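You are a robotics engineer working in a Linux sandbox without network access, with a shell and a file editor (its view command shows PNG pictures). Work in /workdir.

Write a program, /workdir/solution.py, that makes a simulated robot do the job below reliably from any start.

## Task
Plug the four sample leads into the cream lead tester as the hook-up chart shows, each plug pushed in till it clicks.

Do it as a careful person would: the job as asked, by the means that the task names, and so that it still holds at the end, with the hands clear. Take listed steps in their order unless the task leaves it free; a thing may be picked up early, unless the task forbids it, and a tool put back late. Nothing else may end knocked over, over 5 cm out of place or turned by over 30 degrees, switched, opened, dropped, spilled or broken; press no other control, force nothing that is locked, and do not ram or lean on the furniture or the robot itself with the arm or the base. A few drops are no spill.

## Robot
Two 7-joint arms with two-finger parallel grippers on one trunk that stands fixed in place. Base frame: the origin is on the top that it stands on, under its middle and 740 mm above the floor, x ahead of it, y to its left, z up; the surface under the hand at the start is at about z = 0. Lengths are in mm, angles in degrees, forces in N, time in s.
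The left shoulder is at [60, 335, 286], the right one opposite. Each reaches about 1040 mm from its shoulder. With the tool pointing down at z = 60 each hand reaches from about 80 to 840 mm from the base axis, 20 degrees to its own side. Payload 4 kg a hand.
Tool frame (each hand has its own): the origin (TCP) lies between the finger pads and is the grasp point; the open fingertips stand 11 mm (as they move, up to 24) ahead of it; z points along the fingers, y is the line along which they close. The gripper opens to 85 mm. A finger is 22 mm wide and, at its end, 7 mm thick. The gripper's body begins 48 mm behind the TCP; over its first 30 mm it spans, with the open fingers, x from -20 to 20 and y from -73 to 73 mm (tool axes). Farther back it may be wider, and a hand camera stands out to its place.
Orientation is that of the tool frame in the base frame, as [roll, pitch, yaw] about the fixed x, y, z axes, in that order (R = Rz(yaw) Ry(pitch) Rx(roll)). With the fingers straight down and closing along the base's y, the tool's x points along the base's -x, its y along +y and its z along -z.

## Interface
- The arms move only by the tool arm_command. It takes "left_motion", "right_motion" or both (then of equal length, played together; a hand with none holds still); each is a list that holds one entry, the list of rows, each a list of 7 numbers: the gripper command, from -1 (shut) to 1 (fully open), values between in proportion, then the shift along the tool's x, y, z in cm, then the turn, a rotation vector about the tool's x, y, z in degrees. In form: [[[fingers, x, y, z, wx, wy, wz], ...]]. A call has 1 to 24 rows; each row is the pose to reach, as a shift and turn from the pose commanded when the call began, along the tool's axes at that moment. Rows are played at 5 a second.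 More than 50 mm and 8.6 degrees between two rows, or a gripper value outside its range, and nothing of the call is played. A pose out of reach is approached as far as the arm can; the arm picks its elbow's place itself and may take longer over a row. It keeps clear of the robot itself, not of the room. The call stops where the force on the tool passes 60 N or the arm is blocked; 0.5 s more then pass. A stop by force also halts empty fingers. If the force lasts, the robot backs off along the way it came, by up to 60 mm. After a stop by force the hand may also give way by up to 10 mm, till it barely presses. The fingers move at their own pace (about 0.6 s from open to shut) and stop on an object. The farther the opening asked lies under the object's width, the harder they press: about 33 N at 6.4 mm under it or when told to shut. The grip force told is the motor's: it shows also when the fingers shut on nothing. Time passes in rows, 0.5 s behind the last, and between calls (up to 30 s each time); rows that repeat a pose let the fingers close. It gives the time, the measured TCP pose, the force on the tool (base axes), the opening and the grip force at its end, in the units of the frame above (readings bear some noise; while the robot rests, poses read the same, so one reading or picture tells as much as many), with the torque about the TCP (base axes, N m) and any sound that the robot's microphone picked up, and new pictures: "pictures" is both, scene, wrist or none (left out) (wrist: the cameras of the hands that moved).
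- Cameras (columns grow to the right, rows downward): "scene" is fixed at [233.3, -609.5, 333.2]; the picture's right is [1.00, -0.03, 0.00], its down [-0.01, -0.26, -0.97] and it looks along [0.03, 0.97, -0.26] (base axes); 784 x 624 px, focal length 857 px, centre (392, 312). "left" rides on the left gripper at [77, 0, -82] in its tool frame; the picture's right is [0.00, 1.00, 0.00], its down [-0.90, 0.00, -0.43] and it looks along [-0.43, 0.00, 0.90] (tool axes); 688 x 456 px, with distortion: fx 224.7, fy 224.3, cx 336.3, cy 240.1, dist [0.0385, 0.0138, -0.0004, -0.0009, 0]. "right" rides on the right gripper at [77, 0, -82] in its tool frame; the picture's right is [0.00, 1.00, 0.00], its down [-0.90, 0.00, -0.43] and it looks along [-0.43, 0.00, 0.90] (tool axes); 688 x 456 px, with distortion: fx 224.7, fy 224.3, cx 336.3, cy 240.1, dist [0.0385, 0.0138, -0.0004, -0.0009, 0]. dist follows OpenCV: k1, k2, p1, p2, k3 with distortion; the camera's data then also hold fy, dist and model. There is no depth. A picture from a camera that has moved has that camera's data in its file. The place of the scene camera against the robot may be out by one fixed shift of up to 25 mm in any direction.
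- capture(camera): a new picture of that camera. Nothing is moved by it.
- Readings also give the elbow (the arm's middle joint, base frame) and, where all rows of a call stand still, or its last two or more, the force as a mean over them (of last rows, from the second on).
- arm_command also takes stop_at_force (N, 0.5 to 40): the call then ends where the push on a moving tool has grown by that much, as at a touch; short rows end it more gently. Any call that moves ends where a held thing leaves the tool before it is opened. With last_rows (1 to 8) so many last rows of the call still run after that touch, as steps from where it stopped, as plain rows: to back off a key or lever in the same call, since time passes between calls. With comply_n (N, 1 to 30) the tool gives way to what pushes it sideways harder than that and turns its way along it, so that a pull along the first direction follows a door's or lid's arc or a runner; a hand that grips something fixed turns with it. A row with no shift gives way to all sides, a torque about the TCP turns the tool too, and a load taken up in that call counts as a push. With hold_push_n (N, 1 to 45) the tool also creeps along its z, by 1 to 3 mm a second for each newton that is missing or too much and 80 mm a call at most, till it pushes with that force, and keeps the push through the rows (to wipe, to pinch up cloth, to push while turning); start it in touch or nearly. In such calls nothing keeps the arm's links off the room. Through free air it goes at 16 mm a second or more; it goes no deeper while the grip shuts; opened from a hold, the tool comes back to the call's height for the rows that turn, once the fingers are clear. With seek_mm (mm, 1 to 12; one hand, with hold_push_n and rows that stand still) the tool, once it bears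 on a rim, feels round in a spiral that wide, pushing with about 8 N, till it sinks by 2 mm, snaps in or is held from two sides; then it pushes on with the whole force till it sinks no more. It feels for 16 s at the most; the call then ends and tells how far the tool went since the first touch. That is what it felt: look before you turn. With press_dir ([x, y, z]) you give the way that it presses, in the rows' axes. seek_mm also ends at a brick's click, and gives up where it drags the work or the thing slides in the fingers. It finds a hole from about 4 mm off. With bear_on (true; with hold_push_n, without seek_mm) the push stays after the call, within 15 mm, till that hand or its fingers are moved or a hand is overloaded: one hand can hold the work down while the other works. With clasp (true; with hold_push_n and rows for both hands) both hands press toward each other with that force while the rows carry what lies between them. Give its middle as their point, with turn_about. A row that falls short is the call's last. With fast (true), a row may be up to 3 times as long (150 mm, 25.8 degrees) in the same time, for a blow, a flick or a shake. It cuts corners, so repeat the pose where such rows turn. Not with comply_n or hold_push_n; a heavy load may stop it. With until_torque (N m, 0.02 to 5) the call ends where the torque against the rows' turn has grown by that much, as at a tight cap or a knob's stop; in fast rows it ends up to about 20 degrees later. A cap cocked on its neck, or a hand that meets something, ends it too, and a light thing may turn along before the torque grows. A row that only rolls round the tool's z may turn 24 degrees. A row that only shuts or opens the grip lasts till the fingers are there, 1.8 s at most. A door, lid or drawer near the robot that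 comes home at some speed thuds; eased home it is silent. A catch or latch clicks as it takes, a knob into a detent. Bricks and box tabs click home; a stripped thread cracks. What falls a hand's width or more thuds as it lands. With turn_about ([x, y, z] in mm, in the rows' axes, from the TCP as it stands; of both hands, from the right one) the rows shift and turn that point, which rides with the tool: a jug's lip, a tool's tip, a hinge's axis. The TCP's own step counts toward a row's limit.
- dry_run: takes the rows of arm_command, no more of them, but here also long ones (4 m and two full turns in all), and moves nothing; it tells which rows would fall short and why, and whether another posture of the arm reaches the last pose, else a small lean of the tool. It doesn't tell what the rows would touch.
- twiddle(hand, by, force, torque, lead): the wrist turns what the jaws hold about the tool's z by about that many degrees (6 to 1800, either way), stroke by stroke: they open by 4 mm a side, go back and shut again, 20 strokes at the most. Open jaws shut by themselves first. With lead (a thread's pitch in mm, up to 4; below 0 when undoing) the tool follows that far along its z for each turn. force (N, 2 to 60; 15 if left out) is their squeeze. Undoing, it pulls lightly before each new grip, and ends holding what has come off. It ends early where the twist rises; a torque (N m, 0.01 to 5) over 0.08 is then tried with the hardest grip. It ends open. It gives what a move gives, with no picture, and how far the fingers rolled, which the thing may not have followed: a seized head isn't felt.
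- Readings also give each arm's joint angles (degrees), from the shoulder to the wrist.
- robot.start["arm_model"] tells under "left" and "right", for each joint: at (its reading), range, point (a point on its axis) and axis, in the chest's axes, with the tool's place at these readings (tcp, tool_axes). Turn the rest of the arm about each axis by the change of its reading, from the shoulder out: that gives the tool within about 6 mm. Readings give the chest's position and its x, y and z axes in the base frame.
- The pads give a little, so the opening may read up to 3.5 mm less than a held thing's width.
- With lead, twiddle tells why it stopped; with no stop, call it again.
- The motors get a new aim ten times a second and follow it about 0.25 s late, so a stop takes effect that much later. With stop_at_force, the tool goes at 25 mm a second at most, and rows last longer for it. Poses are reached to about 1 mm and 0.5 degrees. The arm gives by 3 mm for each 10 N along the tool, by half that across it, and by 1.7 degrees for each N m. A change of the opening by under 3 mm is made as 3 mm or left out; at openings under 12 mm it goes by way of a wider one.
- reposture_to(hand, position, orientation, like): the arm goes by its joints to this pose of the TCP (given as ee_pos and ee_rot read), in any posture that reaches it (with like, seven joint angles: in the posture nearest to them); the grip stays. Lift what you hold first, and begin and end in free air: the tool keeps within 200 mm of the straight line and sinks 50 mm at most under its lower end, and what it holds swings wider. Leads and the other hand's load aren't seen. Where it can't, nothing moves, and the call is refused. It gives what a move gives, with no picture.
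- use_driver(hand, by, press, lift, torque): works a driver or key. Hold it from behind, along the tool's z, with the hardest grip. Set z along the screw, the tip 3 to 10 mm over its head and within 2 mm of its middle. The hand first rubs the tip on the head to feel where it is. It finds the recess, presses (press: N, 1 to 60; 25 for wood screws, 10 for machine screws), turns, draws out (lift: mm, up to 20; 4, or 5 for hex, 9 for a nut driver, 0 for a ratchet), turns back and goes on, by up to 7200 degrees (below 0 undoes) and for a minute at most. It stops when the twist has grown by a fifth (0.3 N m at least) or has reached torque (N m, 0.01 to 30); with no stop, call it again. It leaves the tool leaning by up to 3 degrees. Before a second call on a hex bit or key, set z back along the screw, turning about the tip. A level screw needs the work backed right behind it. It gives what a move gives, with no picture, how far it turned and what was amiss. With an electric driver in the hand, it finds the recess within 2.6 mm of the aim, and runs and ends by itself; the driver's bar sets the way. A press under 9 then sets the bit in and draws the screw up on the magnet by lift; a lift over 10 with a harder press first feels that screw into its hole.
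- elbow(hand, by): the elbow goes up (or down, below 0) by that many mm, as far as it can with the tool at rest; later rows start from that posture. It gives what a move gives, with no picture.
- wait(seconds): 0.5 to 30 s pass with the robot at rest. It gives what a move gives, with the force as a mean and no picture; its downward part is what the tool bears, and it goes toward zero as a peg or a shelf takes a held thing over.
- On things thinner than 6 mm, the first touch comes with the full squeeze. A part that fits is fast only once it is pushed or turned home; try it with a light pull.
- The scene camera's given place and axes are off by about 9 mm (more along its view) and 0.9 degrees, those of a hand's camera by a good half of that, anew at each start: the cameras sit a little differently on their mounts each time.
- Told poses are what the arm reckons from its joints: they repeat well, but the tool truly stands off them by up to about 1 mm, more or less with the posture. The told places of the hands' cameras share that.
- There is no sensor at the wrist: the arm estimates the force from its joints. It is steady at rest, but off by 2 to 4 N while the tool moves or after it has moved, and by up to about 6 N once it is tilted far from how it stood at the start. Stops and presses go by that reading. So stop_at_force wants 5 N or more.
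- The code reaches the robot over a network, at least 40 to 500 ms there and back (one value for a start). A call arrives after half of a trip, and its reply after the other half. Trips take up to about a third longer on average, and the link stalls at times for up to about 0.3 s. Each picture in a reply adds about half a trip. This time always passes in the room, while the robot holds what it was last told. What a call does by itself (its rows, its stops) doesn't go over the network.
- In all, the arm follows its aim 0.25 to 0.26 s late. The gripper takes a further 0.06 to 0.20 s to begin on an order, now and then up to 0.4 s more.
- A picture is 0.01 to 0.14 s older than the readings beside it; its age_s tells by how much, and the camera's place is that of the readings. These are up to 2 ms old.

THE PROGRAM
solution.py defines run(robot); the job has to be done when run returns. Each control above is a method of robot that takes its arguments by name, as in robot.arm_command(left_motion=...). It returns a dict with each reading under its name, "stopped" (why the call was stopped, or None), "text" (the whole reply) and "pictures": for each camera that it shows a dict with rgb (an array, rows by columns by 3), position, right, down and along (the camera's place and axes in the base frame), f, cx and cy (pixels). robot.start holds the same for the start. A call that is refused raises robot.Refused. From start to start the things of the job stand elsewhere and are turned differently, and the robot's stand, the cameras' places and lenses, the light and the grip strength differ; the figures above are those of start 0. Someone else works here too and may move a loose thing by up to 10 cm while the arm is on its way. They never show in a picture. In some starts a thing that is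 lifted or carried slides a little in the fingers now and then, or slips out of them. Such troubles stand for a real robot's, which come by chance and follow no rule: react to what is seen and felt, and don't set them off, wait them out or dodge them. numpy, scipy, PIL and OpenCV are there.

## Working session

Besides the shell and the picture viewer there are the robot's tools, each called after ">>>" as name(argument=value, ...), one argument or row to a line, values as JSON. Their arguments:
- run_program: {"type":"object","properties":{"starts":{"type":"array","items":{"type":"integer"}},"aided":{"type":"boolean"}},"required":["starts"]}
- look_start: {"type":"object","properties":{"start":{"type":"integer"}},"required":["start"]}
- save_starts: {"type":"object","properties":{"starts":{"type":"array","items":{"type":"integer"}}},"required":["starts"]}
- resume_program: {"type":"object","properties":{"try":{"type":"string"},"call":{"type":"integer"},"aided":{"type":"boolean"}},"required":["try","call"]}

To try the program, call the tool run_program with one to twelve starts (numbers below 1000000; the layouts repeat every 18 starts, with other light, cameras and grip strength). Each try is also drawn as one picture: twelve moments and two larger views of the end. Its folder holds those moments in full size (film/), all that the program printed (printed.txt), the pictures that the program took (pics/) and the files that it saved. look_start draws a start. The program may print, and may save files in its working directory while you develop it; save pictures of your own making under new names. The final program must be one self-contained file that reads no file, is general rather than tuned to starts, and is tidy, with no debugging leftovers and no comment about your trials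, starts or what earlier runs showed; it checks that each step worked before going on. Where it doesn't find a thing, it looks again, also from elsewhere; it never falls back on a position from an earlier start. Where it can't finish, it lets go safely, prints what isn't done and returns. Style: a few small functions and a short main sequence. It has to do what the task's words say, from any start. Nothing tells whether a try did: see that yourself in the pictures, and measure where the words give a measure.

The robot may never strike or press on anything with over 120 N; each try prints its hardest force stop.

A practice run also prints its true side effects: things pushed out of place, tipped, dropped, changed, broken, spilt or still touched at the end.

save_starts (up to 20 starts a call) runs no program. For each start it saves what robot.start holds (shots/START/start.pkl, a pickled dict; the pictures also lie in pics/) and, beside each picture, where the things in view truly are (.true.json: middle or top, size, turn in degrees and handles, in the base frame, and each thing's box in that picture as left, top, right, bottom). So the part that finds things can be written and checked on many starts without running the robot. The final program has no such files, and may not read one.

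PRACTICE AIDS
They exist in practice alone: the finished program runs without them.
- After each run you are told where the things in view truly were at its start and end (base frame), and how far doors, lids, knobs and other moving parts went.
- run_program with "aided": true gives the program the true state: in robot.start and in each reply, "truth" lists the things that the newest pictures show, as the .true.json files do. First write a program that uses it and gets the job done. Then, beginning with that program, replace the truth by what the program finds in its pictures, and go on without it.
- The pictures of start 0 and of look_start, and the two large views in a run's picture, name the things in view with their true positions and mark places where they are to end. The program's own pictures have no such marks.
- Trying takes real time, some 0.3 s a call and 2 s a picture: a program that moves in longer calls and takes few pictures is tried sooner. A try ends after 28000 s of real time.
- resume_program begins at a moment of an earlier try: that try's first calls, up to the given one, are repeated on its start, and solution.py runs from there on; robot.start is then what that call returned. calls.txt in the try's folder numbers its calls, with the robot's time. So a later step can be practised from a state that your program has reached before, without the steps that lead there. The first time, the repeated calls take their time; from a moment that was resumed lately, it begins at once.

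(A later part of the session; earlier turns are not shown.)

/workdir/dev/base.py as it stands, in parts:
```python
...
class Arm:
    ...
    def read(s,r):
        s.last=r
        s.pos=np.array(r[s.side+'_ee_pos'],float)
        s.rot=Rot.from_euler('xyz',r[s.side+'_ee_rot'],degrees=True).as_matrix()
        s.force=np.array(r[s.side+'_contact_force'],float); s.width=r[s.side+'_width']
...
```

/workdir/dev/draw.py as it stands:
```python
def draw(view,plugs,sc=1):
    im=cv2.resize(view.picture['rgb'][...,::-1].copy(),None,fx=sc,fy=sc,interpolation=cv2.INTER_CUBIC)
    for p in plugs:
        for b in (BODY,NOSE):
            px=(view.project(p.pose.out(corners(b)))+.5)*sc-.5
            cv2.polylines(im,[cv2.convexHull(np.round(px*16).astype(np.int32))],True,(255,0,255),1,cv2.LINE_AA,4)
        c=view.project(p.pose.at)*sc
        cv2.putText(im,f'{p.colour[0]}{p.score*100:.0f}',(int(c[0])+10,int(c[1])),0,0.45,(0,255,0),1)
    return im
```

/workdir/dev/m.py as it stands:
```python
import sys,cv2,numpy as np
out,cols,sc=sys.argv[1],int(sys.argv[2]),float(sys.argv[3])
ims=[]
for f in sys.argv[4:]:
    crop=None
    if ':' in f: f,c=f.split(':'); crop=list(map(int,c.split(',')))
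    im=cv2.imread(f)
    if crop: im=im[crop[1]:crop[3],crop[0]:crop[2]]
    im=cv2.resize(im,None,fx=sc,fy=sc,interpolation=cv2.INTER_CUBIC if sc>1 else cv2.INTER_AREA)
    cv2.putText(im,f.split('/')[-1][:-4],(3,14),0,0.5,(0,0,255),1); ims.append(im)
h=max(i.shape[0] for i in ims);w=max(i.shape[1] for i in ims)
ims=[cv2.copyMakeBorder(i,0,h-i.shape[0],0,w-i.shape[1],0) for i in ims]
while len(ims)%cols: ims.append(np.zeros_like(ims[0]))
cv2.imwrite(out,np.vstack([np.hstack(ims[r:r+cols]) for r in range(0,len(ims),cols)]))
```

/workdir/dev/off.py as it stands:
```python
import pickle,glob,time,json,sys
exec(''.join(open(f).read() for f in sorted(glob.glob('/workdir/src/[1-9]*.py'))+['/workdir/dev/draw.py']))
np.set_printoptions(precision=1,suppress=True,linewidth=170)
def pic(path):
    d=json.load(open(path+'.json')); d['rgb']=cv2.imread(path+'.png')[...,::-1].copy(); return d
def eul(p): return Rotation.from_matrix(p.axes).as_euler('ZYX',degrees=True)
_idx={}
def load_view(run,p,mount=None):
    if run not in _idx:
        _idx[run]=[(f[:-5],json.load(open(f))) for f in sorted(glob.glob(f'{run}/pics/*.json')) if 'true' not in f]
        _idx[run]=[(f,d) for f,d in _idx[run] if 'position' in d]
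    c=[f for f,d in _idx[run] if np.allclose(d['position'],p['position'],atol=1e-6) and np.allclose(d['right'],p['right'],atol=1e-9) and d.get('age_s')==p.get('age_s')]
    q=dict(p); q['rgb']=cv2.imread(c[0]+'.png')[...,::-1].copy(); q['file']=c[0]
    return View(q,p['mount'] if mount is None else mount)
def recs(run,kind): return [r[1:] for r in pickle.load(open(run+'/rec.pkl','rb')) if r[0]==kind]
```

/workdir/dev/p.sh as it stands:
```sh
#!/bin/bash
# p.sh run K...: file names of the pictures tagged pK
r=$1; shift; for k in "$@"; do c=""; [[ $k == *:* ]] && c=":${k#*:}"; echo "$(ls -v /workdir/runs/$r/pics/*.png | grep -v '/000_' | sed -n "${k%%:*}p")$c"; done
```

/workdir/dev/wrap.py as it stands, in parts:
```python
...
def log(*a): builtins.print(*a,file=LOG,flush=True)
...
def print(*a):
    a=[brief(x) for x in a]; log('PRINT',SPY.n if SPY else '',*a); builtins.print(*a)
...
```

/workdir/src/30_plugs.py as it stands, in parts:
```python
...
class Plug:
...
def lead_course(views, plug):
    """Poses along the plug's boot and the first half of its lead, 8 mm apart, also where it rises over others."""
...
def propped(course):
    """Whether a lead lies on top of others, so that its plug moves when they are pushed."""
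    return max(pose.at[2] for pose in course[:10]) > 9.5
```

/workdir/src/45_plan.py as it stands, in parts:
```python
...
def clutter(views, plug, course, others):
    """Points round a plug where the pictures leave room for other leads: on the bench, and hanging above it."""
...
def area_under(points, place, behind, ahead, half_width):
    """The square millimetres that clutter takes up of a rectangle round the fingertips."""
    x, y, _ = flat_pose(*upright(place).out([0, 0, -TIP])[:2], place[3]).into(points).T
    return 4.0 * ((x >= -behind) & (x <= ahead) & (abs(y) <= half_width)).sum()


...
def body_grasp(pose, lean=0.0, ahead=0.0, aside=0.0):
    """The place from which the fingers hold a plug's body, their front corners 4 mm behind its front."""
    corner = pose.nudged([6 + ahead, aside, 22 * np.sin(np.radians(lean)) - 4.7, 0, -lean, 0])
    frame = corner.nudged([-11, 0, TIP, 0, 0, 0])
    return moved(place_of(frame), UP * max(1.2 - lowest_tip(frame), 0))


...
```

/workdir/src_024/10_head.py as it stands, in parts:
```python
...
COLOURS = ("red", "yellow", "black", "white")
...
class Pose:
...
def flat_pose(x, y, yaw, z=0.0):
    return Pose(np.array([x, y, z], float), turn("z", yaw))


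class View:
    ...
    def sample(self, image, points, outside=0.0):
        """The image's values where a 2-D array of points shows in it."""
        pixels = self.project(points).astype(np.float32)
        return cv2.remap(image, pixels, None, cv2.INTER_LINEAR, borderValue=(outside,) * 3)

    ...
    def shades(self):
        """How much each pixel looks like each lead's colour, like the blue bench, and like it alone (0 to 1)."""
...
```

View /workdir/v/a.png

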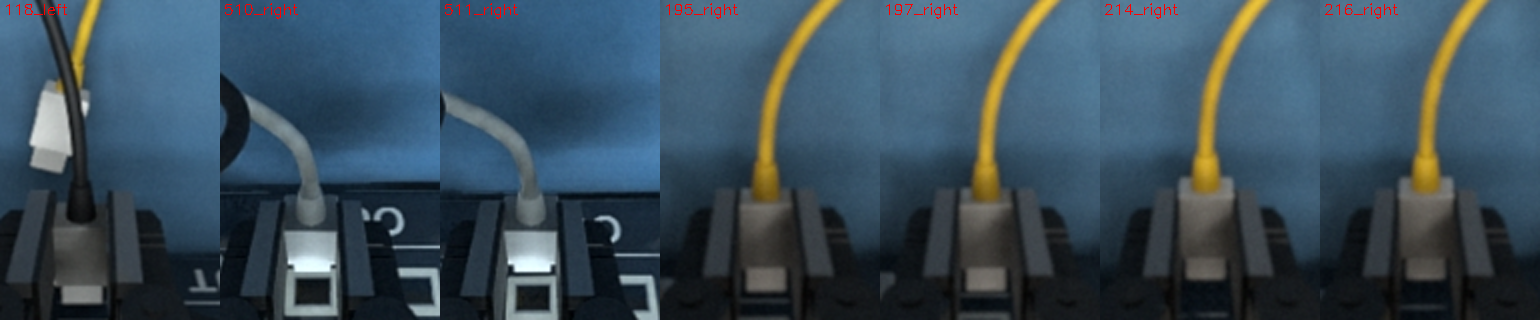

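View /workdir/v/b.png

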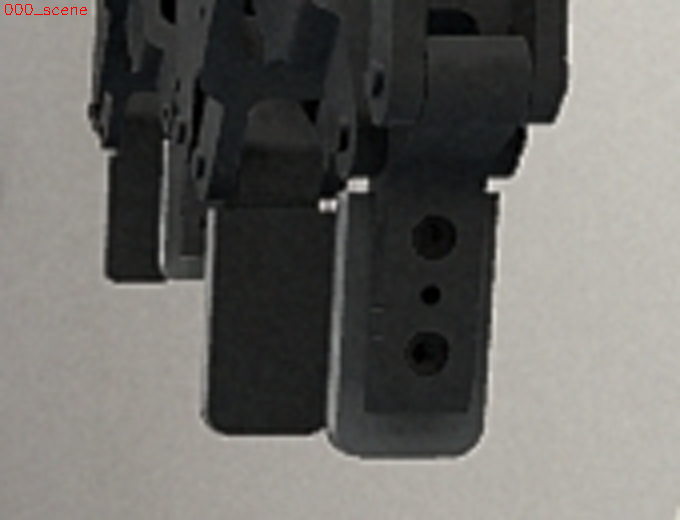

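```bash
cd /workdir && grep -B4 -A12 -m1 "push False" runs/027_start73/log.txt | cut -c1-175 | grep -v "push False 2[0-2][0-9] -0.[024]\|p5[2-4]"; sed -n 192,200p runs/027_start73/calls.txt | cut -c1-260; grep -h "push True" runs/027_*/log.txt | sed 's/.*yz \[//; s/\].*//' | python3 -c "
import sys,numpy as np
a=np.array([[float(x) for x in l.split()] for l in sys.stdin]); print(np.percentile(a,[0,5,25,50,75,95,100],axis=0).T)"; cat > dev/t25.py <<'EOF'
import glob,re,sys
for run in sorted(glob.glob(f'runs/{sys.argv[1]}_*')):
    L=open(run+'/log.txt').read().split('\n')
    for i,l in enumerate(L):
        m=re.search(r'inspect (p\d+) (\w+) ([\d.-]+) z([\d.]+) \[(.*?)\] TRUE.*tilt (\d+)',l)
        if m:
            p=float(m.group(5).split()[1]); t=90-int(m.group(6))
            if abs(p-t)>3 and not('61' in run and i>110): print(run[9:],m.group(1),m.group(2),m.group(3),'z',m.group(4),m.group(5),'true',t,L[i+1][-22:])
EOF
python3 dev/t25.py 027
```

```text
  inspect p46 red 0.87 z6.0 [40.3 -0.   0. ] TRUE red [ 1.3  0.8 -0. ] yaw 40 tilt 90 [0.0, 12.0]
  grasp 4 r SQ  cost 0 [-5.  -0.  19.7] [40.3  0.   0. ] 27 entry [-12. -24.] 15  0.6s
  bear [-0.7  1.   1.2] [ 5.2  8.9 43.5]
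  in hand p50 [  5.1   0.  -19.3] 14.8 nose 0.75  ERR [ 1.5 -0.4 -0.2] tilt 90 [40.0, 52.0]
  push False 200 -0.8/2 -0.8/8 -0.7/17 | yz [-1.7  0.6] F [1.1 4.1] helper [5.1, 9.1, 43.7]
  in hand p51 [  5.1   0.  -19.3] 14.8 nose 0.5  ERR [ 1.1 -0.2 -0.4] tilt 90 [40.0, 52.0]
  push False 232 -0.6/2 -0.4/10 -0.3/19 | yz [-1.6  1. ] F [1.4 5.1] helper [5.0, 9.6, 43.7]
  in hand p55 [  5.1   0.  -19.3] 14.8 nose 1.25  ERR [1.4 0.1 0.5] tilt 90 [41.0, 53.0]
  push True 241 0.4/1 2.2/5 5.3/8 8.4/9 | yz [-0.6 -0.1] F [0.1 2.5] helper [5.2, 9.4, 43.8]
SURVEY 248 p57 572s [397.8 -23.8] -0.8 14ABC  w(-33,-202,8) w(-40,-158,11) r(-73,93,39)
 move red [-73.4  93.1] -> 2
192 482.6 s arm_command
193 483.8 s arm_command
194 484.9 s arm_command
195 486.1 s arm_command
196 487.1 s arm_command
197 488.5 s arm_command
198 489.8 s arm_command
199 491.2 s arm_command
200 492.4 s arm_command
[[-0.8  -0.6  -0.3  -0.1   0.4   0.9   1.1 ]
 [-1.3  -0.5  -0.1   0.    0.15  0.51  1.3 ]]
start59 p80 white 0.97 z 6.0 -55.   0.   0. true 6 2.] 15 PROPPED 10 0.5s
start61 p44 yellow 0.93 z 7.2 -11.6   7.5   4.4 true 0 4.] 15 PROPPED 10 0.6s
start61 p89 white 0.98 z 6.0 80.3 -0.   0.  true -4 try [-0. 12.] 15  0.5s
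start61 p120 white 0.86 z 9.2 35.  28.1  2.4 true 25 0.] 15 PROPPED 34 0.3s
start62 p38 yellow 0.92 z 9.7 10.9 15.7 91.5 true 12 2.] 15 PROPPED 33 0.5s
start62 p65 red 0.98 z 6.0 48.1  0.  -0.  true 7 0.] 15 PROPPED 10 0.4s
start69 p77 white 0.85 z 8.2 -44.5   7.7   0.8 true 0 6.] 15 PROPPED 11 0.5s
start77 p65 red 0.92 z 31.1 -23.4 -13.7   0.5 true -20 2.] 15 PROPPED 25 0.5s
start77 p84 red 0.91 z 22.2 -55.1   0.7   1.7 true -7 0.] 15 PROPPED 22 0.5s
```

```bash
cd /workdir && grep -v "dry_\|bear\|push True" runs/027_start59/log.txt | sed -n 4,50p | cut -c1-165; python3 dev/m.py v/a.png 3 0.75 $(dev/p.sh 027_start59 47 52 53 ) $(dev/p.sh 027_start61 81 93 113)
```

```text
SURVEY 23 p17 90s [405.4 121.6] -2.4   b(-52,-19,30) r(-120,73,29) w(-40,-174,21) y(-54,-72,5) y(-45,-109,6) b(-71,17,28) r(-144,111,29) w(-22,-215,22)
 move black [-51.8 -19.4] -> B
  inspect p18 black 0.97 z6.0 [28.8  0.  -0. ] TRUE bla [-0.7 -0.3 -0. ] yaw 29 tilt 88 [0.0, 13.0]
  grasp 0 r SQ  cost 0 [-5.   0.  19.7] [28.8 -0.  -0. ] 27 entry [0. 0.] 15  0.7s
  in hand p22 [  5.3   0.  -19.4] 14.8 nose -0.25  ERR [-0.9 -0.3  0.7] tilt 89 [39.0, 52.0]
SURVEY 60 p24 181s [405.4 121.6] -2.4 B  w(-40,-174,20) r(-120,73,29) b(-62,23,34) y(-45,-109,6) r(-144,111,29) w(-22,-215,21) y(-52,-73,1|88)
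 move black [-61.8  23. ] -> 4
  inspect p25 black 0.96 z6.0 [34.1  0.  -0. ] TRUE bla [-0.5 -0.2 -0. ] yaw 34 tilt 90 [0.0, 12.0]
  grasp 1 r SQ  cost 0 [-5.  -0.  19.7] [34.1 -0.  -0. ] 27 entry [0. 0.] 15  0.5s
  in hand p29 [  5.    0.  -20.4] 14.8 nose -0.25  ERR [-0.4 -0.1  0.2] tilt 90 [40.0, 52.0]
SURVEY 96 p31 269s [405.5 121.5] -2.4 4B  y(-47,-107,-12) r(-120,74,29) w(-40,-174,20) r(-144,111,29) w(-23,-215,21) y(-42,-63,-21)
 move yellow [-42.2 -63.3] -> 1
  inspect p32 yellow 0.92 z6.0 [-22.2  -0.   -0. ] TRUE yel [0.1 0.7 0. ] yaw -22 tilt 90 [0.0, 12.0]
  grasp 2 l SQ  cost 18 [-10.9  -0.   21.7] [-22.2  15.   -0. ] 27 entry [-12.  24.] 15  0.5s
  in hand p37 [ 11.6   0.  -25.6] 14.8 nose -1.0 SLID 6.7 ERR [-0.7  0.3 -0.3] tilt 90 [35.0, 47.0]
SURVEY 136 p39 372s [404.6 120.7] -2.5 14B  y(-96,-85,-73) r(-121,73,29) w(-40,-174,20) w(-22,-215,23) r(-144,110,30)
 move yellow [-95.8 -84.5] -> A
  inspect p40 yellow 0.97 z7.8 [-72.3  12.    6.1] TRUE yel [-0.2  0.3  2. ] yaw -74 tilt 79 [-2.0, 21.0]
  grasp 3 r SQ  cost 12 [-5.2 -1.9 20.8] [-72.3 -12.    6.1] 27 entry [ -0. -12.] 15 PROPPED 16 0.5s
  in hand p44 [  5.1   0.  -21.1] 15.1 nose -0.5  ERR [-1.8 -0.4 -0.6] tilt 95 [37.0, 53.0]
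SURVEY 178 p46 484s [405.2 121.6] -2.4 14AB  w(-40,-174,21) r(-121,74,28) r(-144,111,29) w(-23,-215,22)
 move red [-120.7   73.7] -> C
  inspect p47 red 0.94 z6.0 [28.6  0.   0. ] TRUE red [-0.  -0.1 -0. ] yaw 29 tilt 90 [0.0, 12.0]
  grasp 4 r SQ  cost 13 [-5.  -0.  19.7] [28.6 -0.   0. ] 27 entry [  0. -24.] 15  0.4s
      # 192 arm_ ['row 9 (right hand): touch']
      # 193 arm_ ['row 4 (right hand): touch']
      # 194 arm_ ['row 8 (right hand): touch']
  set down 196 [-74.3 -72.1] ()
PRINT 196 the right hand did not get to its place (row 9 (right hand): touch)
SURVEY 200 p52 547s [402.7 118.5] -1.4 14AB  r(-132,83,51) w(-41,-171,20) r(-75,-78,-28) w(-24,-212,23)
 move red [-131.7   83.5] -> 2
  inspect p53 red 0.97 z6.0 [50.9  0.  -0. ] TRUE red [-0.2 -0.3 -0. ] yaw 51 tilt 90 [0.0, 12.0]
  grasp 5 r SQ  cost 6 [-5.   2.  19.7] [50.9 -0.  -0. ] 27 entry [0. 0.] 15  0.4s
  in hand p57 [  4.6   0.  -19.8] 14.8 nose 0.25  ERR [-0.1 -0.  -0. ] tilt 90 [39.0, 51.0]
SURVEY 240 p59 646s [403.2 119.3] -1.3 124AB  w(-41,-171,21) r(-82,-65,-53) w(-24,-212,22)
 move red [-81.9 -65.4] -> C
  inspect p60 red 0.98 z8.9 [-52.3   6.6   4.8] TRUE red [-0.6  0.1  2. ] yaw -54 tilt 84 [0.0, 21.0]
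  grasp 6 r TUG  cost 156 [-113.2    2.9    7.7] [-60.3   0.    0. ] 20.0 entry [0. 0.] 15 PROPPED 13 0.4s
  held 252 [110.3  12.6 -20.5] False 2.8
  set down 257 [-162.6  -12. ] ()
SURVEY 260 p65 700s [402.6 118.5] -1.4 124AB  w(-41,-171,20) w(-24,-212,23) r(-202,-0,-91)
 move red [-201.5   -0.5] -> C
  inspect p66 red 0.97 z6.0 [-89.4   0.    0. ] TRUE red [-0.6 -0.1 -0. ] yaw -89 tilt 90 [0.0, 12.0]
  grasp 7 r SQ  cost 0 [-5.  -0.  19.7] [-89.4  -0.    0. ] 27 entry [0. 0.] 15  0.5s
  in hand p70 [  5.    0.  -19.8] 14.8 nose 1.0  ERR [ 0.3 -0.7  0.3] tilt 90 [39.0, 51.0]
SURVEY 300 p72 805s [403.2 119.3] -1.3 124ABC  w(-41,-171,20) w(-24,-212,22)
 move white [ -40.7 -170.8] -> 3
```

View /workdir/v/a.png

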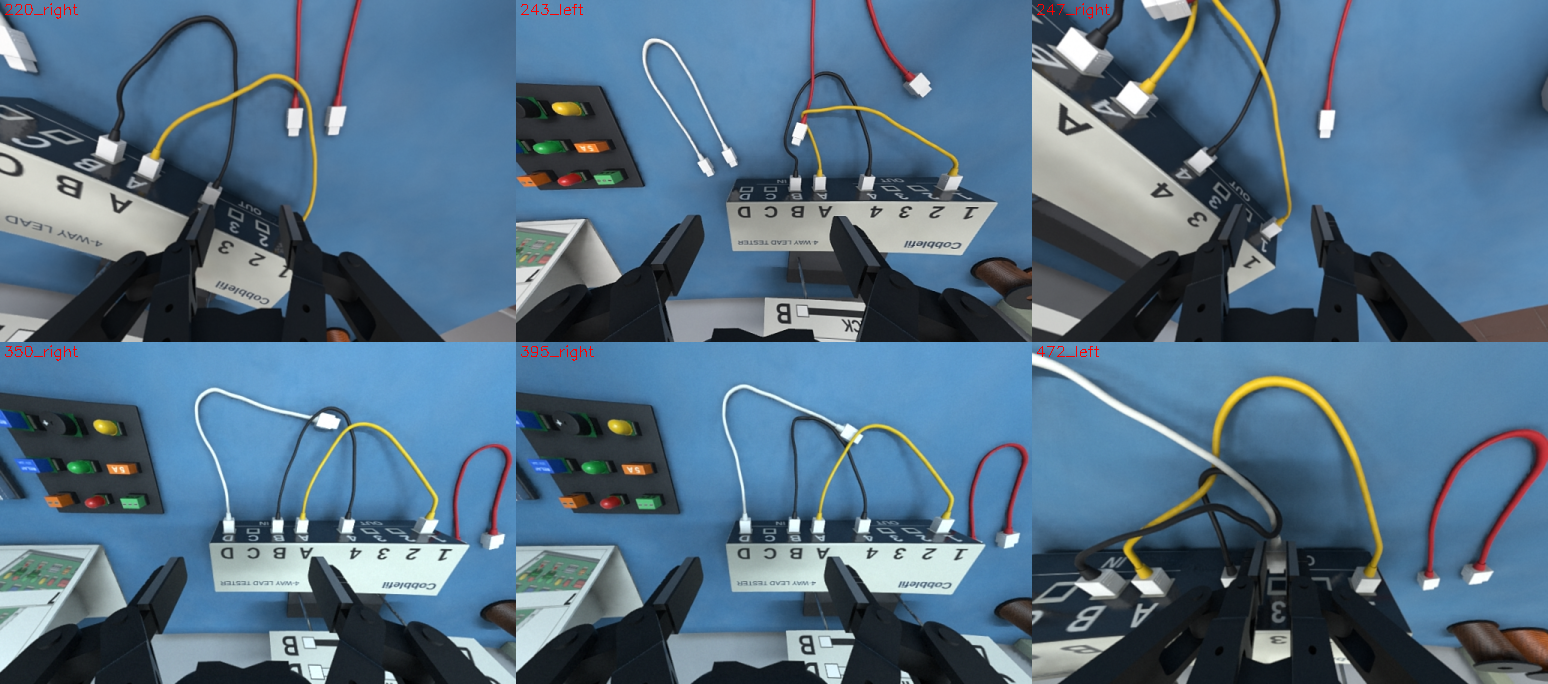

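```bash
cd /workdir && cat > dev/t26.py <<'EOF'
exec(open('/workdir/dev/off.py').read())
from multiprocessing import Pool
def one(run):
    out=[]
    L=open(run+'/log.txt').read().split('\n')
    for i,(vs,pp,col,S) in enumerate(recs(run,'grasp')):
        if '027_start61' in run and i>12 or '024_start41' in run and i>15: break
        V=[load_view(run,p) for p in vs]; plug=Plug(Pose(*pp),col,1)
        c=lead_course(V,plug)
        pts=np.array([p.out(np.outer(np.arange(0,8.0),[1,0,0])) for p in c])
        fin=[k for k in COLOURS if list(S['seated'].values()).count(k)==2]
        k=[j for j,l in enumerate(L) if l.startswith(f'  grasp {i} ')][0]
        e=[j for j in range(k,len(L)) if L[j].startswith('SURVEY')]; blk=' '.join(L[k+1:e[0] if e else None])
        res=L[k][10:16].strip()+' '+' '.join(w for w in ('touch','shut to','SLID','push False','push True','tip over') if w in blk)+' '+''.join(__import__('re').findall(r'tilt (\d+)',blk)[:1])
        for f in fin:
            a=np.array([v.sample(v.shades[f]*(1-v.shades[col]),pts).max(1) for v in V])
            if a.max(1).min()>0.3: out.append(f"{run[5:]} {i} {col[0]} under {f[0]} {np.round(a.max(1),1)} at {a.argmax(1)} {L[k-2][-4:]} | {res}")
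        if 'touch' in blk and 'SQ' in res and not(out and out[-1].startswith(f"{run[5:]} {i} ")): out.append(f"{run[5:]} {i} {col[0]} NOT COVERED | {res}")
    return out
print('\n'.join(sum(Pool(6).map(one,sorted(sum([glob.glob(f'runs/{r}_*') for r in sys.argv[1:]],[]))),[])))
EOF
OMP_NUM_THREADS=1 python3 dev/t26.py 022 024 027
```

```text
multiprocessing.pool.RemoteTraceback: 
"""
Traceback (most recent call last):
  File "/workdir/dev/t26.py", line 12, in one
    k=[j for j,l in enumerate(L) if l.startswith(f'  grasp {i} ')][0]
      ~~~~~~~~~~~~~~~~~~~~~~~~~~~~~~~~~~~~~~~~~~~~~~~~~~~~~~~~~~~~^^^
IndexError: list index out of range
"""

The above exception was the direct cause of the following exception:

Traceback (most recent call last):
  File "/workdir/dev/t26.py", line 20, in <module>
    print('\n'.join(sum(Pool(6).map(one,sorted(sum([glob.glob(f'runs/{r}_*') for r in sys.argv[1:]],[]))),[])))
                        ~~~~~~~~~~~^^^^^^^^^^^^^^^^^^^^^^^^^^^^^^^^^^^^^^^^^^^^^^^^^^^^^^^^^^^^^^^^^^^^^^
IndexError: list index out of range
```

```bash
cd /workdir && sed -i "s/k=\[j for j,l in enumerate(L) if l.startswith(f'  grasp {i} ')\]\[0\]/k=([j for j,l in enumerate(L) if l.startswith(f'  grasp {i} ')]+[0])[0]/" dev/t26.py && OMP_NUM_THREADS=1 python3 dev/t26.py 022 024 027 | sed 's/_start/_/; s/push //g'
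```

```text
022_28 2 b under y [1. 1. 1.] at [8 7 7] -> B | r SQ True 90
022_28 4 r NOT COVERED | l SQ touch True 90
022_28 7 w NOT COVERED | l SQ touch True 90
022_29 2 b under y [1. 1. 1.] at [8 8 8] -> B | r SQ True 90
022_30 7 r under y [1. 1. 1.] at [2 5 2] -> C | l TUG shut to 
022_31 5 r under y [1. 1. 1.] at [4 4 4] -> 2 | r SQ True 94
022_32 6 y under b [1. 1. 1.] at [2 0 0] -> A | l SQ touch False 89
022_32 12 w under r [1. 1. 1.] at [1 2 0]  in. | eft [4  
022_32 12 w under y [0.4 0.4 0.4] at [2 1 0]  in. | eft [4  
022_32 12 w under b [1. 1. 1.] at [5 0 3]  in. | eft [4  
022_32 13 w under r [1. 1. 1.] at [1 2 0] -> 3 | l TUG touch 
022_32 13 w under b [1. 1. 1.] at [5 0 3] -> 3 | l TUG touch 
022_32 14 w under b [1. 1. 1.] at [8 8 8] -> 3 | l SQ True 90
022_33 2 b under y [1. 1. 1.] at [4 5 4] -> B | r SQ True 90
022_33 12 w NOT COVERED | r SQ touch 
022_35 2 b under y [1. 1. 1.] at [7 7 7] -> B | r SQ True 90
022_36 3 y under b [0.9 1.  1. ] at [1 1 0] -> A | r SQ True 94
024_41 12 y under w [1. 1. 1.] at [1 0 0] -> 1 | l SQ shut to 
024_41 15 y under w [1. 1. 1.] at [5 3 3] -> 1 | l SQ shut to 
024_43 4 b under y [1. 1. 1.] at [3 2 1] -> B | r SQ True 90
024_43 6 b under y [0.9 0.3 0.6] at [4 4 4] -> 4 | r SQ True 87
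024_44 4 y under b [1.  1.  0.8] at [3 3 3] -> A | r SQ True 90
024_44 5 r under y [1. 1. 1.] at [7 2 6] -> C | r SQ True 90
024_46 2 b under y [1. 1. 1.] at [8 7 7] -> B | r SQ True 90
024_48 2 b under y [1. 1. 1.] at [9 9 8] -> B | r SQ True 90
024_50 4 y under b [1.  1.  0.5] at [4 5 4] -> 1 | r SQ c True 90
024_51 3 y NOT COVERED | l SQ touch 91
024_51 6 r under y [1. 1. 1.] at [3 3 3] -> 2 | l SQ True 90
024_51 10 w NOT COVERED | l SQ touch True 90
024_53 2 b under y [1. 1. 1.] at [7 7 7] -> B | r SQ True 90
024_53 5 r NOT COVERED | r SQ touch True 90
024_55 2 b under y [1. 1. 1.] at [7 8 7] -> B | r SQ True 90
027_59 4 r under y [1. 1. 1. 1.] at [1 0 0 1] -> C | r SQ touch 
027_59 6 r under y [1. 1. 1. 1.] at [2 3 2 2] -> C | r TUG  
027_61 6 w NOT COVERED | l SQ touch 
027_61 7 w under b [1. 1. 1. 1.] at [1 0 0 0] -> 3 | l TUG touch 
027_61 8 w NOT COVERED | l SQ touch 
027_61 9 w under b [1. 1. 1. 1.] at [6 6 5 5] -> 3 | l TUG  
027_61 10 w under b [1. 1. 1. 1.] at [4 4 3 3] -> 3 | l SQ  90
027_61 11 w under b [1.  1.  0.9 1. ] at [7 7 6 6] -> 3 | r SQ SLID False 97
027_62 5 y under b [1.  1.  0.4 0.9] at [3 3 2 2] -> A | r SQ True 93
027_62 6 r under y [1. 1. 1. 1.] at [7 2 4 6] -> C | r SQ True 90
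027_68 3 y under b [1. 1. 1. 1.] at [6 8 7 5] -> 1 | r TUG touch 
027_68 4 y under b [1. 1. 1. 1.] at [3 5 4 3] -> 1 | l SQ True 90
027_69 2 b under y [1. 1. 1. 1.] at [4 5 4 3] -> B | r SQ touch True 90
027_73 2 b under y [1. 1. 1. 1.] at [6 8 7 6] -> B | r SQ True 90
027_77 3 y NOT COVERED | r SQ touch SLID False 98
027_77 5 r under y [1. 1. 1. 1.] at [0 0 0 0] -> C | r SQ touch 
027_77 6 r under y [1. 1. 1. 1.] at [1 1 1 1] -> C | l SQ shut to 
027_77 8 r under y [1. 1. 1. 1.] at [2 2 2 2] -> C | r TUG touch 
027_77 9 r under y [1. 1. 1. 1.] at [2 2 2 1] -> C | r SQ touch 
```

```bash
cd /workdir && sed -i 's/^        pts=np.array.*/        pts=np.array([p.out(np.outer(np.arange(0,8.0),[1,0,0])) for p in [plug.pose.nudged([x,0,3,0,0,0]) for x in (8,0,-8,-16)]+c])/; s/if a.max(1).min()>0.3:/if a.max(1).min()>0.3 and a.argmax(1).mean()<4.6:/; s/at {a.argmax(1)}/at {a.argmax(1)-4} {L[k].split("entry")[-1][:12]}/' dev/t26.py && OMP_NUM_THREADS=1 python3 dev/t26.py 022 024 027 | sed 's/_start/_/; s/push //g' | grep -v "NOT COV"; python3 dev/t8.py runs/027_start61:6,8 runs/027_start77:3,9 runs/022_start32:6
```

```text
022_29 4 r under y [1. 1. 1.] at [ 0 -3 -2]  [ -0. -36.] -> C | r SQ True 90
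022_30 11 r under y [1. 1. 1.] at [-2  0 -4] calib 12 lef t C. | eft [4  
022_30 11 r under w [1. 1. 1.] at [-4 -4 -4] calib 12 lef t C. | eft [4  
022_30 12 r under y [1. 1. 1.] at [-3  0 -4] calib 12 lef t C. | eft [4  
022_30 12 r under w [1. 1. 1.] at [-4 -4 -4] calib 12 lef t C. | eft [4  
022_30 13 r under y [1. 1. 1.] at [-2 -1 -4] calib 12 lef t C. | eft [4  
022_30 13 r under w [1. 1. 1.] at [-4 -4 -4] calib 12 lef t C. | eft [4  
022_30 14 r under y [1. 1. 1.] at [-2 -1 -4] calib 12 lef t C. | eft [4  
022_30 14 r under w [1. 1. 1.] at [-4 -4 -4] calib 12 lef t C. | eft [4  
022_30 15 r under y [1. 1. 1.] at [-2  0 -4] calib 12 lef t C. | eft [4  
022_30 15 r under w [1. 1. 1.] at [-4 -4 -4] calib 12 lef t C. | eft [4  
022_30 16 r under y [1. 1. 1.] at [-2 -1 -4] calib 12 lef t C. | eft [4  
022_30 16 r under w [1. 1. 1.] at [-4 -4 -4] calib 12 lef t C. | eft [4  
022_30 17 r under y [1. 1. 1.] at [-2  0 -4] calib 12 lef t C. | eft [4  
022_30 17 r under w [1. 1. 1.] at [-4 -4 -4] calib 12 lef t C. | eft [4  
022_30 18 r under y [1. 1. 1.] at [-2 -1 -4] calib 12 lef t C. | eft [4  
022_30 18 r under w [1. 1. 1.] at [-4 -4 -4] calib 12 lef t C. | eft [4  
022_30 19 r under y [1. 1. 1.] at [-3  0 -4] calib 12 lef t C. | eft [4  
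022_30 19 r under w [1. 1. 1.] at [-4 -4 -4] calib 12 lef t C. | eft [4  
022_30 20 r under y [1. 1. 1.] at [-2  0 -4] calib 12 lef t C. | eft [4  
022_30 20 r under w [1. 1. 1.] at [-4 -4 -4] calib 12 lef t C. | eft [4  
022_30 21 r under y [1. 1. 1.] at [-2 -1 -4] calib 12 lef t C. | eft [4  
022_30 21 r under w [1. 1. 1.] at [-4 -4 -4] calib 12 lef t C. | eft [4  
022_30 22 r under y [1. 1. 1.] at [-2  0 -4] calib 12 lef t C. | eft [4  
022_30 22 r under w [1. 1. 1.] at [-4 -4 -4] calib 12 lef t C. | eft [4  
022_31 4 r under y [1. 1. 1.] at [-4 -4 -4]  [-24.  -0.] -> C | r SQ True 90
022_32 4 w under b [1. 1. 1.] at [-3  0 -3]  [-48. -12.] -> 3 | l SQ  
022_32 8 y under b [1. 1. 1.] at [-4 -3 -4]  [-36.   0.] -> A | r SQ True 90
022_32 9 r under y [0.5 0.3 0.4] at [-1 -1 -1]  [0. 0.] -> 2 | l TUG  
022_32 14 w under r [1. 1. 1.] at [-1 -3 -4]  [-36.  12.] -> 3 | l SQ True 90
022_33 12 w under y [1. 1. 1.] at [-3 -3 -3]  [-36.   0.] -> 3 | r SQ touch 
022_33 13 w under y [1. 1. 1.] at [-3 -3 -4]  [0. 0.] -> 3 | l TUG  
022_36 4 w under b [0.6 0.9 1. ] at [-4 -4 -4]  [-36.   0.] -> 3 | l SQ True 90
022_36 6 r under w [1. 1. 1.] at [-4 -4 -4]  [0. 0.] -> 2 | r SQ  92
022_36 7 r under w [1. 1. 1.] at [-4 -4 -4]  [-12.   0.] -> 2 | r SQ True 90
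022_36 8 r under w [1. 1. 1.] at [-4 -4 -4]  [0. 0.] -> C | r SQ True 91
024_41 12 y under w [1. 1. 1.] at [-2 -1 -2]  [  0. -48.] -> 1 | l SQ shut to 
024_41 13 y under w [1. 1. 1.] at [-4 -4 -4]  [  0. -24.] -> A | r SQ  
024_41 14 y under w [1. 1. 1.] at [-4 -4 -4]  [0. 0.] -> A | r SQ True 92
024_41 15 y under w [1. 1. 1.] at [-2 -4 -2]  [-36. -36.] -> 1 | l SQ shut to 
024_43 4 b under w [1. 1. 1.] at [-4 -4 -4]  [14.  0.] -> B | r SQ True 90
024_43 5 b under w [1. 1. 1.] at [-4 -4 -4]  [-0. 12.] -> 4 | l TUG  
024_43 6 b under w [1. 1. 1.] at [-4 -4 -4]  [-12.  12.] -> 4 | r SQ True 87
024_43 7 r under w [1. 1. 1.] at [-4 -4 -4]  [0. 0.] -> 2 | l SQ True 90
024_43 8 r under w [1. 1. 1.] at [-4 -4 -4]  [0. 0.] -> C | r SQ True 90
024_45 5 r under y [0.3 0.4 0.4] at [-1 -1 -1]  [0. 0.] -> C | l SQ True 90
024_45 6 r under y [1.  0.6 0.4] at [ 0 -1 -1]  [-0. 24.] -> 2 | l SQ True 90
024_50 10 r under w [1. 1. 1.] at [-4 -4 -4]  [0. 0.] -> 2 | l TUG  
024_50 11 r under w [1. 1. 1.] at [-4 -4 -4]  [0. 0.] -> 2 | r SQ True 90
024_50 12 r under w [1. 1. 1.] at [-4 -4 -4]  [0. 0.] -> C | r SQ True 90
027_59 4 r under y [1. 1. 1. 1.] at [1 0 0 1]  [  0. -24.] -> C | r SQ touch 
027_61 2 y under b [1.  1.  0.8 1. ] at [ 1 -3 -4 -1]  [  0. -24.] -> 1 | l SQ False 97
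027_61 6 w under b [1. 1. 1. 1.] at [ 0 -1 -1 -1]  [ 0. 36.] 1 -> 3 | l SQ touch 
027_61 7 w under b [1. 1. 1. 1.] at [1 0 0 0]  [-0. 12.] 1 -> 3 | l TUG touch 
027_61 8 w under y [1. 1. 1. 1.] at [-3 -4 -4 -4]  [-48.   0.] -> 3 | l SQ touch 
027_77 5 r under y [1. 1. 1. 1.] at [0 0 0 0]  [  0. -24.] -> C | r SQ touch 
027_77 7 r under y [0.4 0.3 0.5 0.5] at [-1 -1 -1 -1]  [0. 0.] 15  -> 2 | r SQ True 90
6 white SQ False 5 [77.9  0.   0. ] 0.8; 8 white SQ False 2 [65.1  0.  -0. ] 0.7; 3 yellow SQ False 12 [-72.2 -11.3   6. ] 0.6; 9 red SQ False 11 [-55.1  -0.7   1.7] 0.7; 6 yellow SQ False 3 [ 0.2 -0.   0. ] 0.7; 
```

View /workdir/v/a.png

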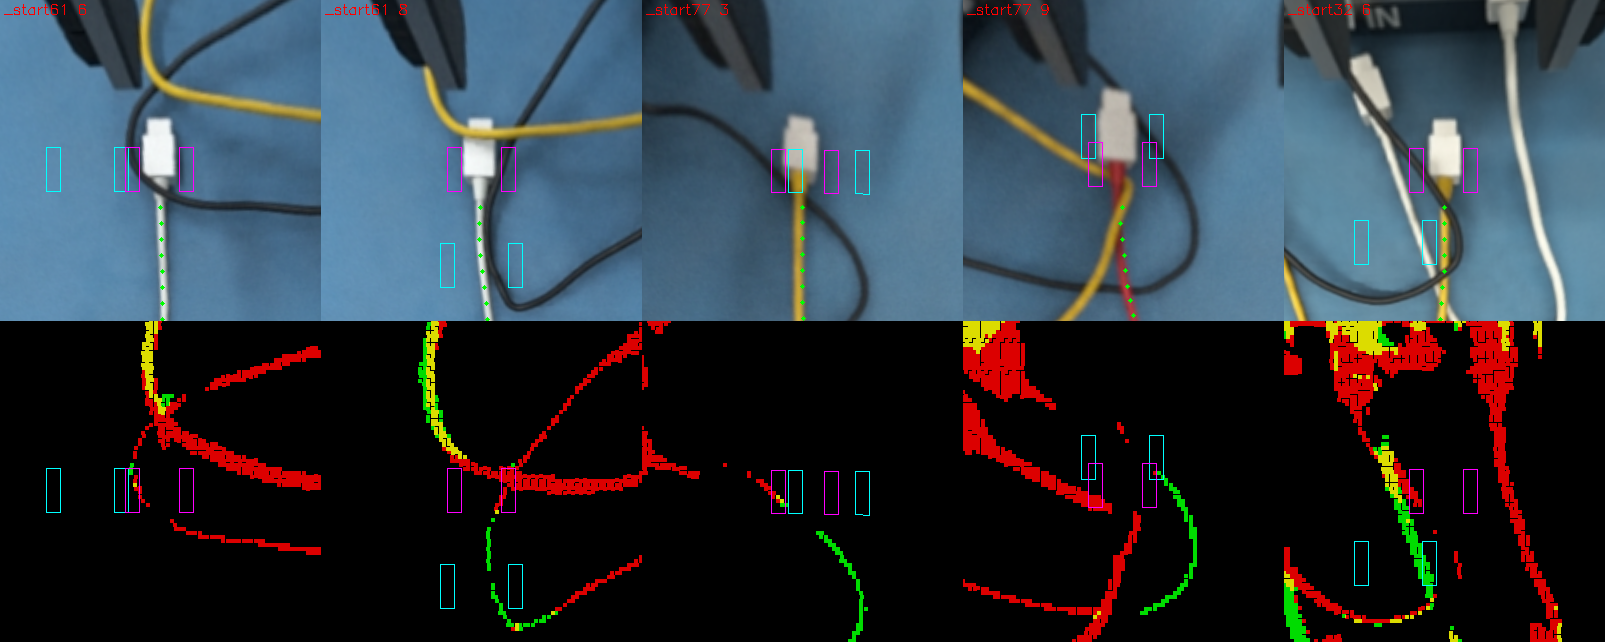

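```bash
cd /workdir && cat > dev/t27.py <<'EOF'
exec(open('/workdir/dev/off.py').read())
from multiprocessing import Pool
import re
def one(run):
    out=[]
    L=open(run+'/log.txt').read().split('\n')
    for i,(vs,pp,col,S) in enumerate(recs(run,'grasp')):
        if '027_start61' in run and i>12 or '024_start41' in run and i>15: break
        k=[j for j,l in enumerate(L) if l.startswith(f'  grasp {i} ')]
        if not k or 'SQ' not in L[k[0]]: continue
        k=k[0]
        V=[load_view(run,p) for p in vs]; plug=Plug(Pose(*pp),col,1)
        c=lead_course(V,plug); others=[Plug(Pose(*p),c_,1) for p,c_ in S['others']]
        ly,ha=clutter(V,plug,c,others)
        place=body_grasp(flat_pose(*plug.pose.at[:2],plug.pose.yaw,6))
        a=[area_under(p,place,42,0,14) for p in (ly,ha)]+[area_under(ha,place,0,12,14)]
        e=[j for j in range(k,len(L)) if L[j].startswith('SURVEY')]; blk=' '.join(L[k+1:e[0] if e else None])
        t=re.findall(r'tilt (\d+)',blk)[:1]
        bad=[w for w in ('get to its','shut to','SLID','push False','shifted','lies under') if w in blk]+['t'+x for x in t if abs(int(x)-90)>3]+['unfit']*('held' in blk)
        out.append((a,bad,f"{run[5:8]}_{run[14:]}/{i} {col[0]} n{len(S['seated'])} {'P' if propped(c) else ''}"))
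    return out
R=sum(Pool(6).map(one,sorted(sum([glob.glob(f'runs/{r}_*') for r in sys.argv[1:]],[]))),[])
R.sort(key=lambda r:-(r[0][0]+r[0][1]))
print(len(R))
for a,bad,t in R:
    if a[0]+a[1]>0 or bad: print(t,*map(int,a),*bad,end=' | ')
EOF
OMP_NUM_THREADS=1 python3 dev/t27.py 022 024 027
```

```text
259
024_41/9 w n5  316 260 4 get to its | 024_41/10 w n5  256 184 0 shifted | 024_41/12 y n6 P 92 248 0 shut to | 024_53/6 r n5  48 244 56 | 027_77/5 r n4  104 184 68 get to its | 024_41/13 y n6 P 100 172 4 unfit | 027_59/4 r n4  92 176 44 get to its | 024_55/4 r n4  8 248 56 | 024_41/7 y n4 P 52 200 0 shut to | 024_45/6 r n5  36 216 80 | 024_51/6 r n5  104 120 4 | 022_33/5 r n5  0 208 52 | 027_77/9 r n5 P 0 208 0 unfit | 027_69/5 r n5  0 204 76 | 027_73/4 r n4  0 196 64 push False | 027_63/5 r n5  12 180 64 | 024_44/5 r n4  4 184 48 | 027_59/9 w n7 P 28 160 0 t83 | 027_62/6 r n4  0 188 48 | 022_29/4 r n4  0 172 68 | 027_77/6 r n4 P 8 164 8 shut to | 027_61/10 w n5 P 24 136 0 | 022_32/6 y n3  92 52 0 push False | 027_69/8 w n7 P 0 144 56 t98 | 024_41/6 y n4 P 12 128 28 shut to | 024_50/0 b n0  136 4 4 | 022_32/0 b n0  124 0 4 | 022_32/14 w n7  0 120 20 | 024_43/4 b n4  4 112 0 | 024_44/0 b n0  104 12 0 | 027_62/0 b n0  112 0 0 | 024_41/15 y n7 P 0 108 20 shut to | 027_68/0 b n0  104 0 0 | 027_61/8 w n5  52 32 108 get to its | 027_77/10 r n5 P 44 36 0 | 024_41/3 y n2 P 52 24 4 shut to | 027_61/2 y n2 P 0 76 28 push False t97 | 027_70/3 y n3 P 44 28 0 | 024_41/2 y n2  0 68 24 shifted t94 | 027_59/2 y n2  0 68 32 SLID | 022_33/12 w n7  28 36 220 get to its | 022_34/2 y n2  0 64 40 | 024_51/10 w n7  4 60 0 | 027_59/3 y n3 P 40 24 0 t95 | 022_32/4 w n3  0 56 36 get to its | 024_51/8 w n6 P 44 12 0 | 024_44/4 y n3  4 48 0 | 024_50/6 y n3  0 52 20 t83 | 027_77/3 y n3 P 36 16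 0 SLID push False t98 | 022_34/3 y n3 P 20 28 0 | 027_70/2 y n2  0 48 28 | 027_77/2 y n2  0 48 32 SLID | 027_61/11 w n5 P 0 44 0 SLID push False t97 | 022_36/3 y n3  0 40 0 t94 | 022_36/5 w n5  12 28 0 | 027_77/12 w n7 P 40 0 0 SLID | 027_61/6 w n5  0 36 20 get to its | 027_77/4 y n3 P 8 28 28 SLID t96 | 022_33/2 b n2  0 28 0 | 027_62/5 y n3  0 28 0 | 022_31/5 r n5  8 16 0 t94 | 024_55/7 w n7  0 24 0 | 027_73/7 w n7  0 24 0 | 024_44/6 r n5 P 16 4 0 | 027_62/2 y n2 P 0 20 0 unfit | 027_62/4 y n2  20 0 0 | 027_69/7 w n6 P 20 0 0 | 024_51/2 y n2  0 16 0 | 027_68/4 y n2  0 16 0 | 027_69/2 b n2  0 16 0 | 024_43/6 b n5  8 4 0 | 022_36/2 y n2  0 8 28 | 022_32/7 y n3  0 4 40 | 022_36/4 w n4  0 4 28 | 027_62/7 r n5 P 4 0 0 t83 | 024_41/5 r n3  0 0 0 t94 | 024_44/2 y n2 P 0 0 0 unfit | 024_44/3 y n2  0 0 0 t86 | 024_53/4 r n4  0 0 0 push False t94 | 027_62/3 y n2 P 0 0 0 unfit | 027_63/2 b n2  0 0 0 t94 | 
```

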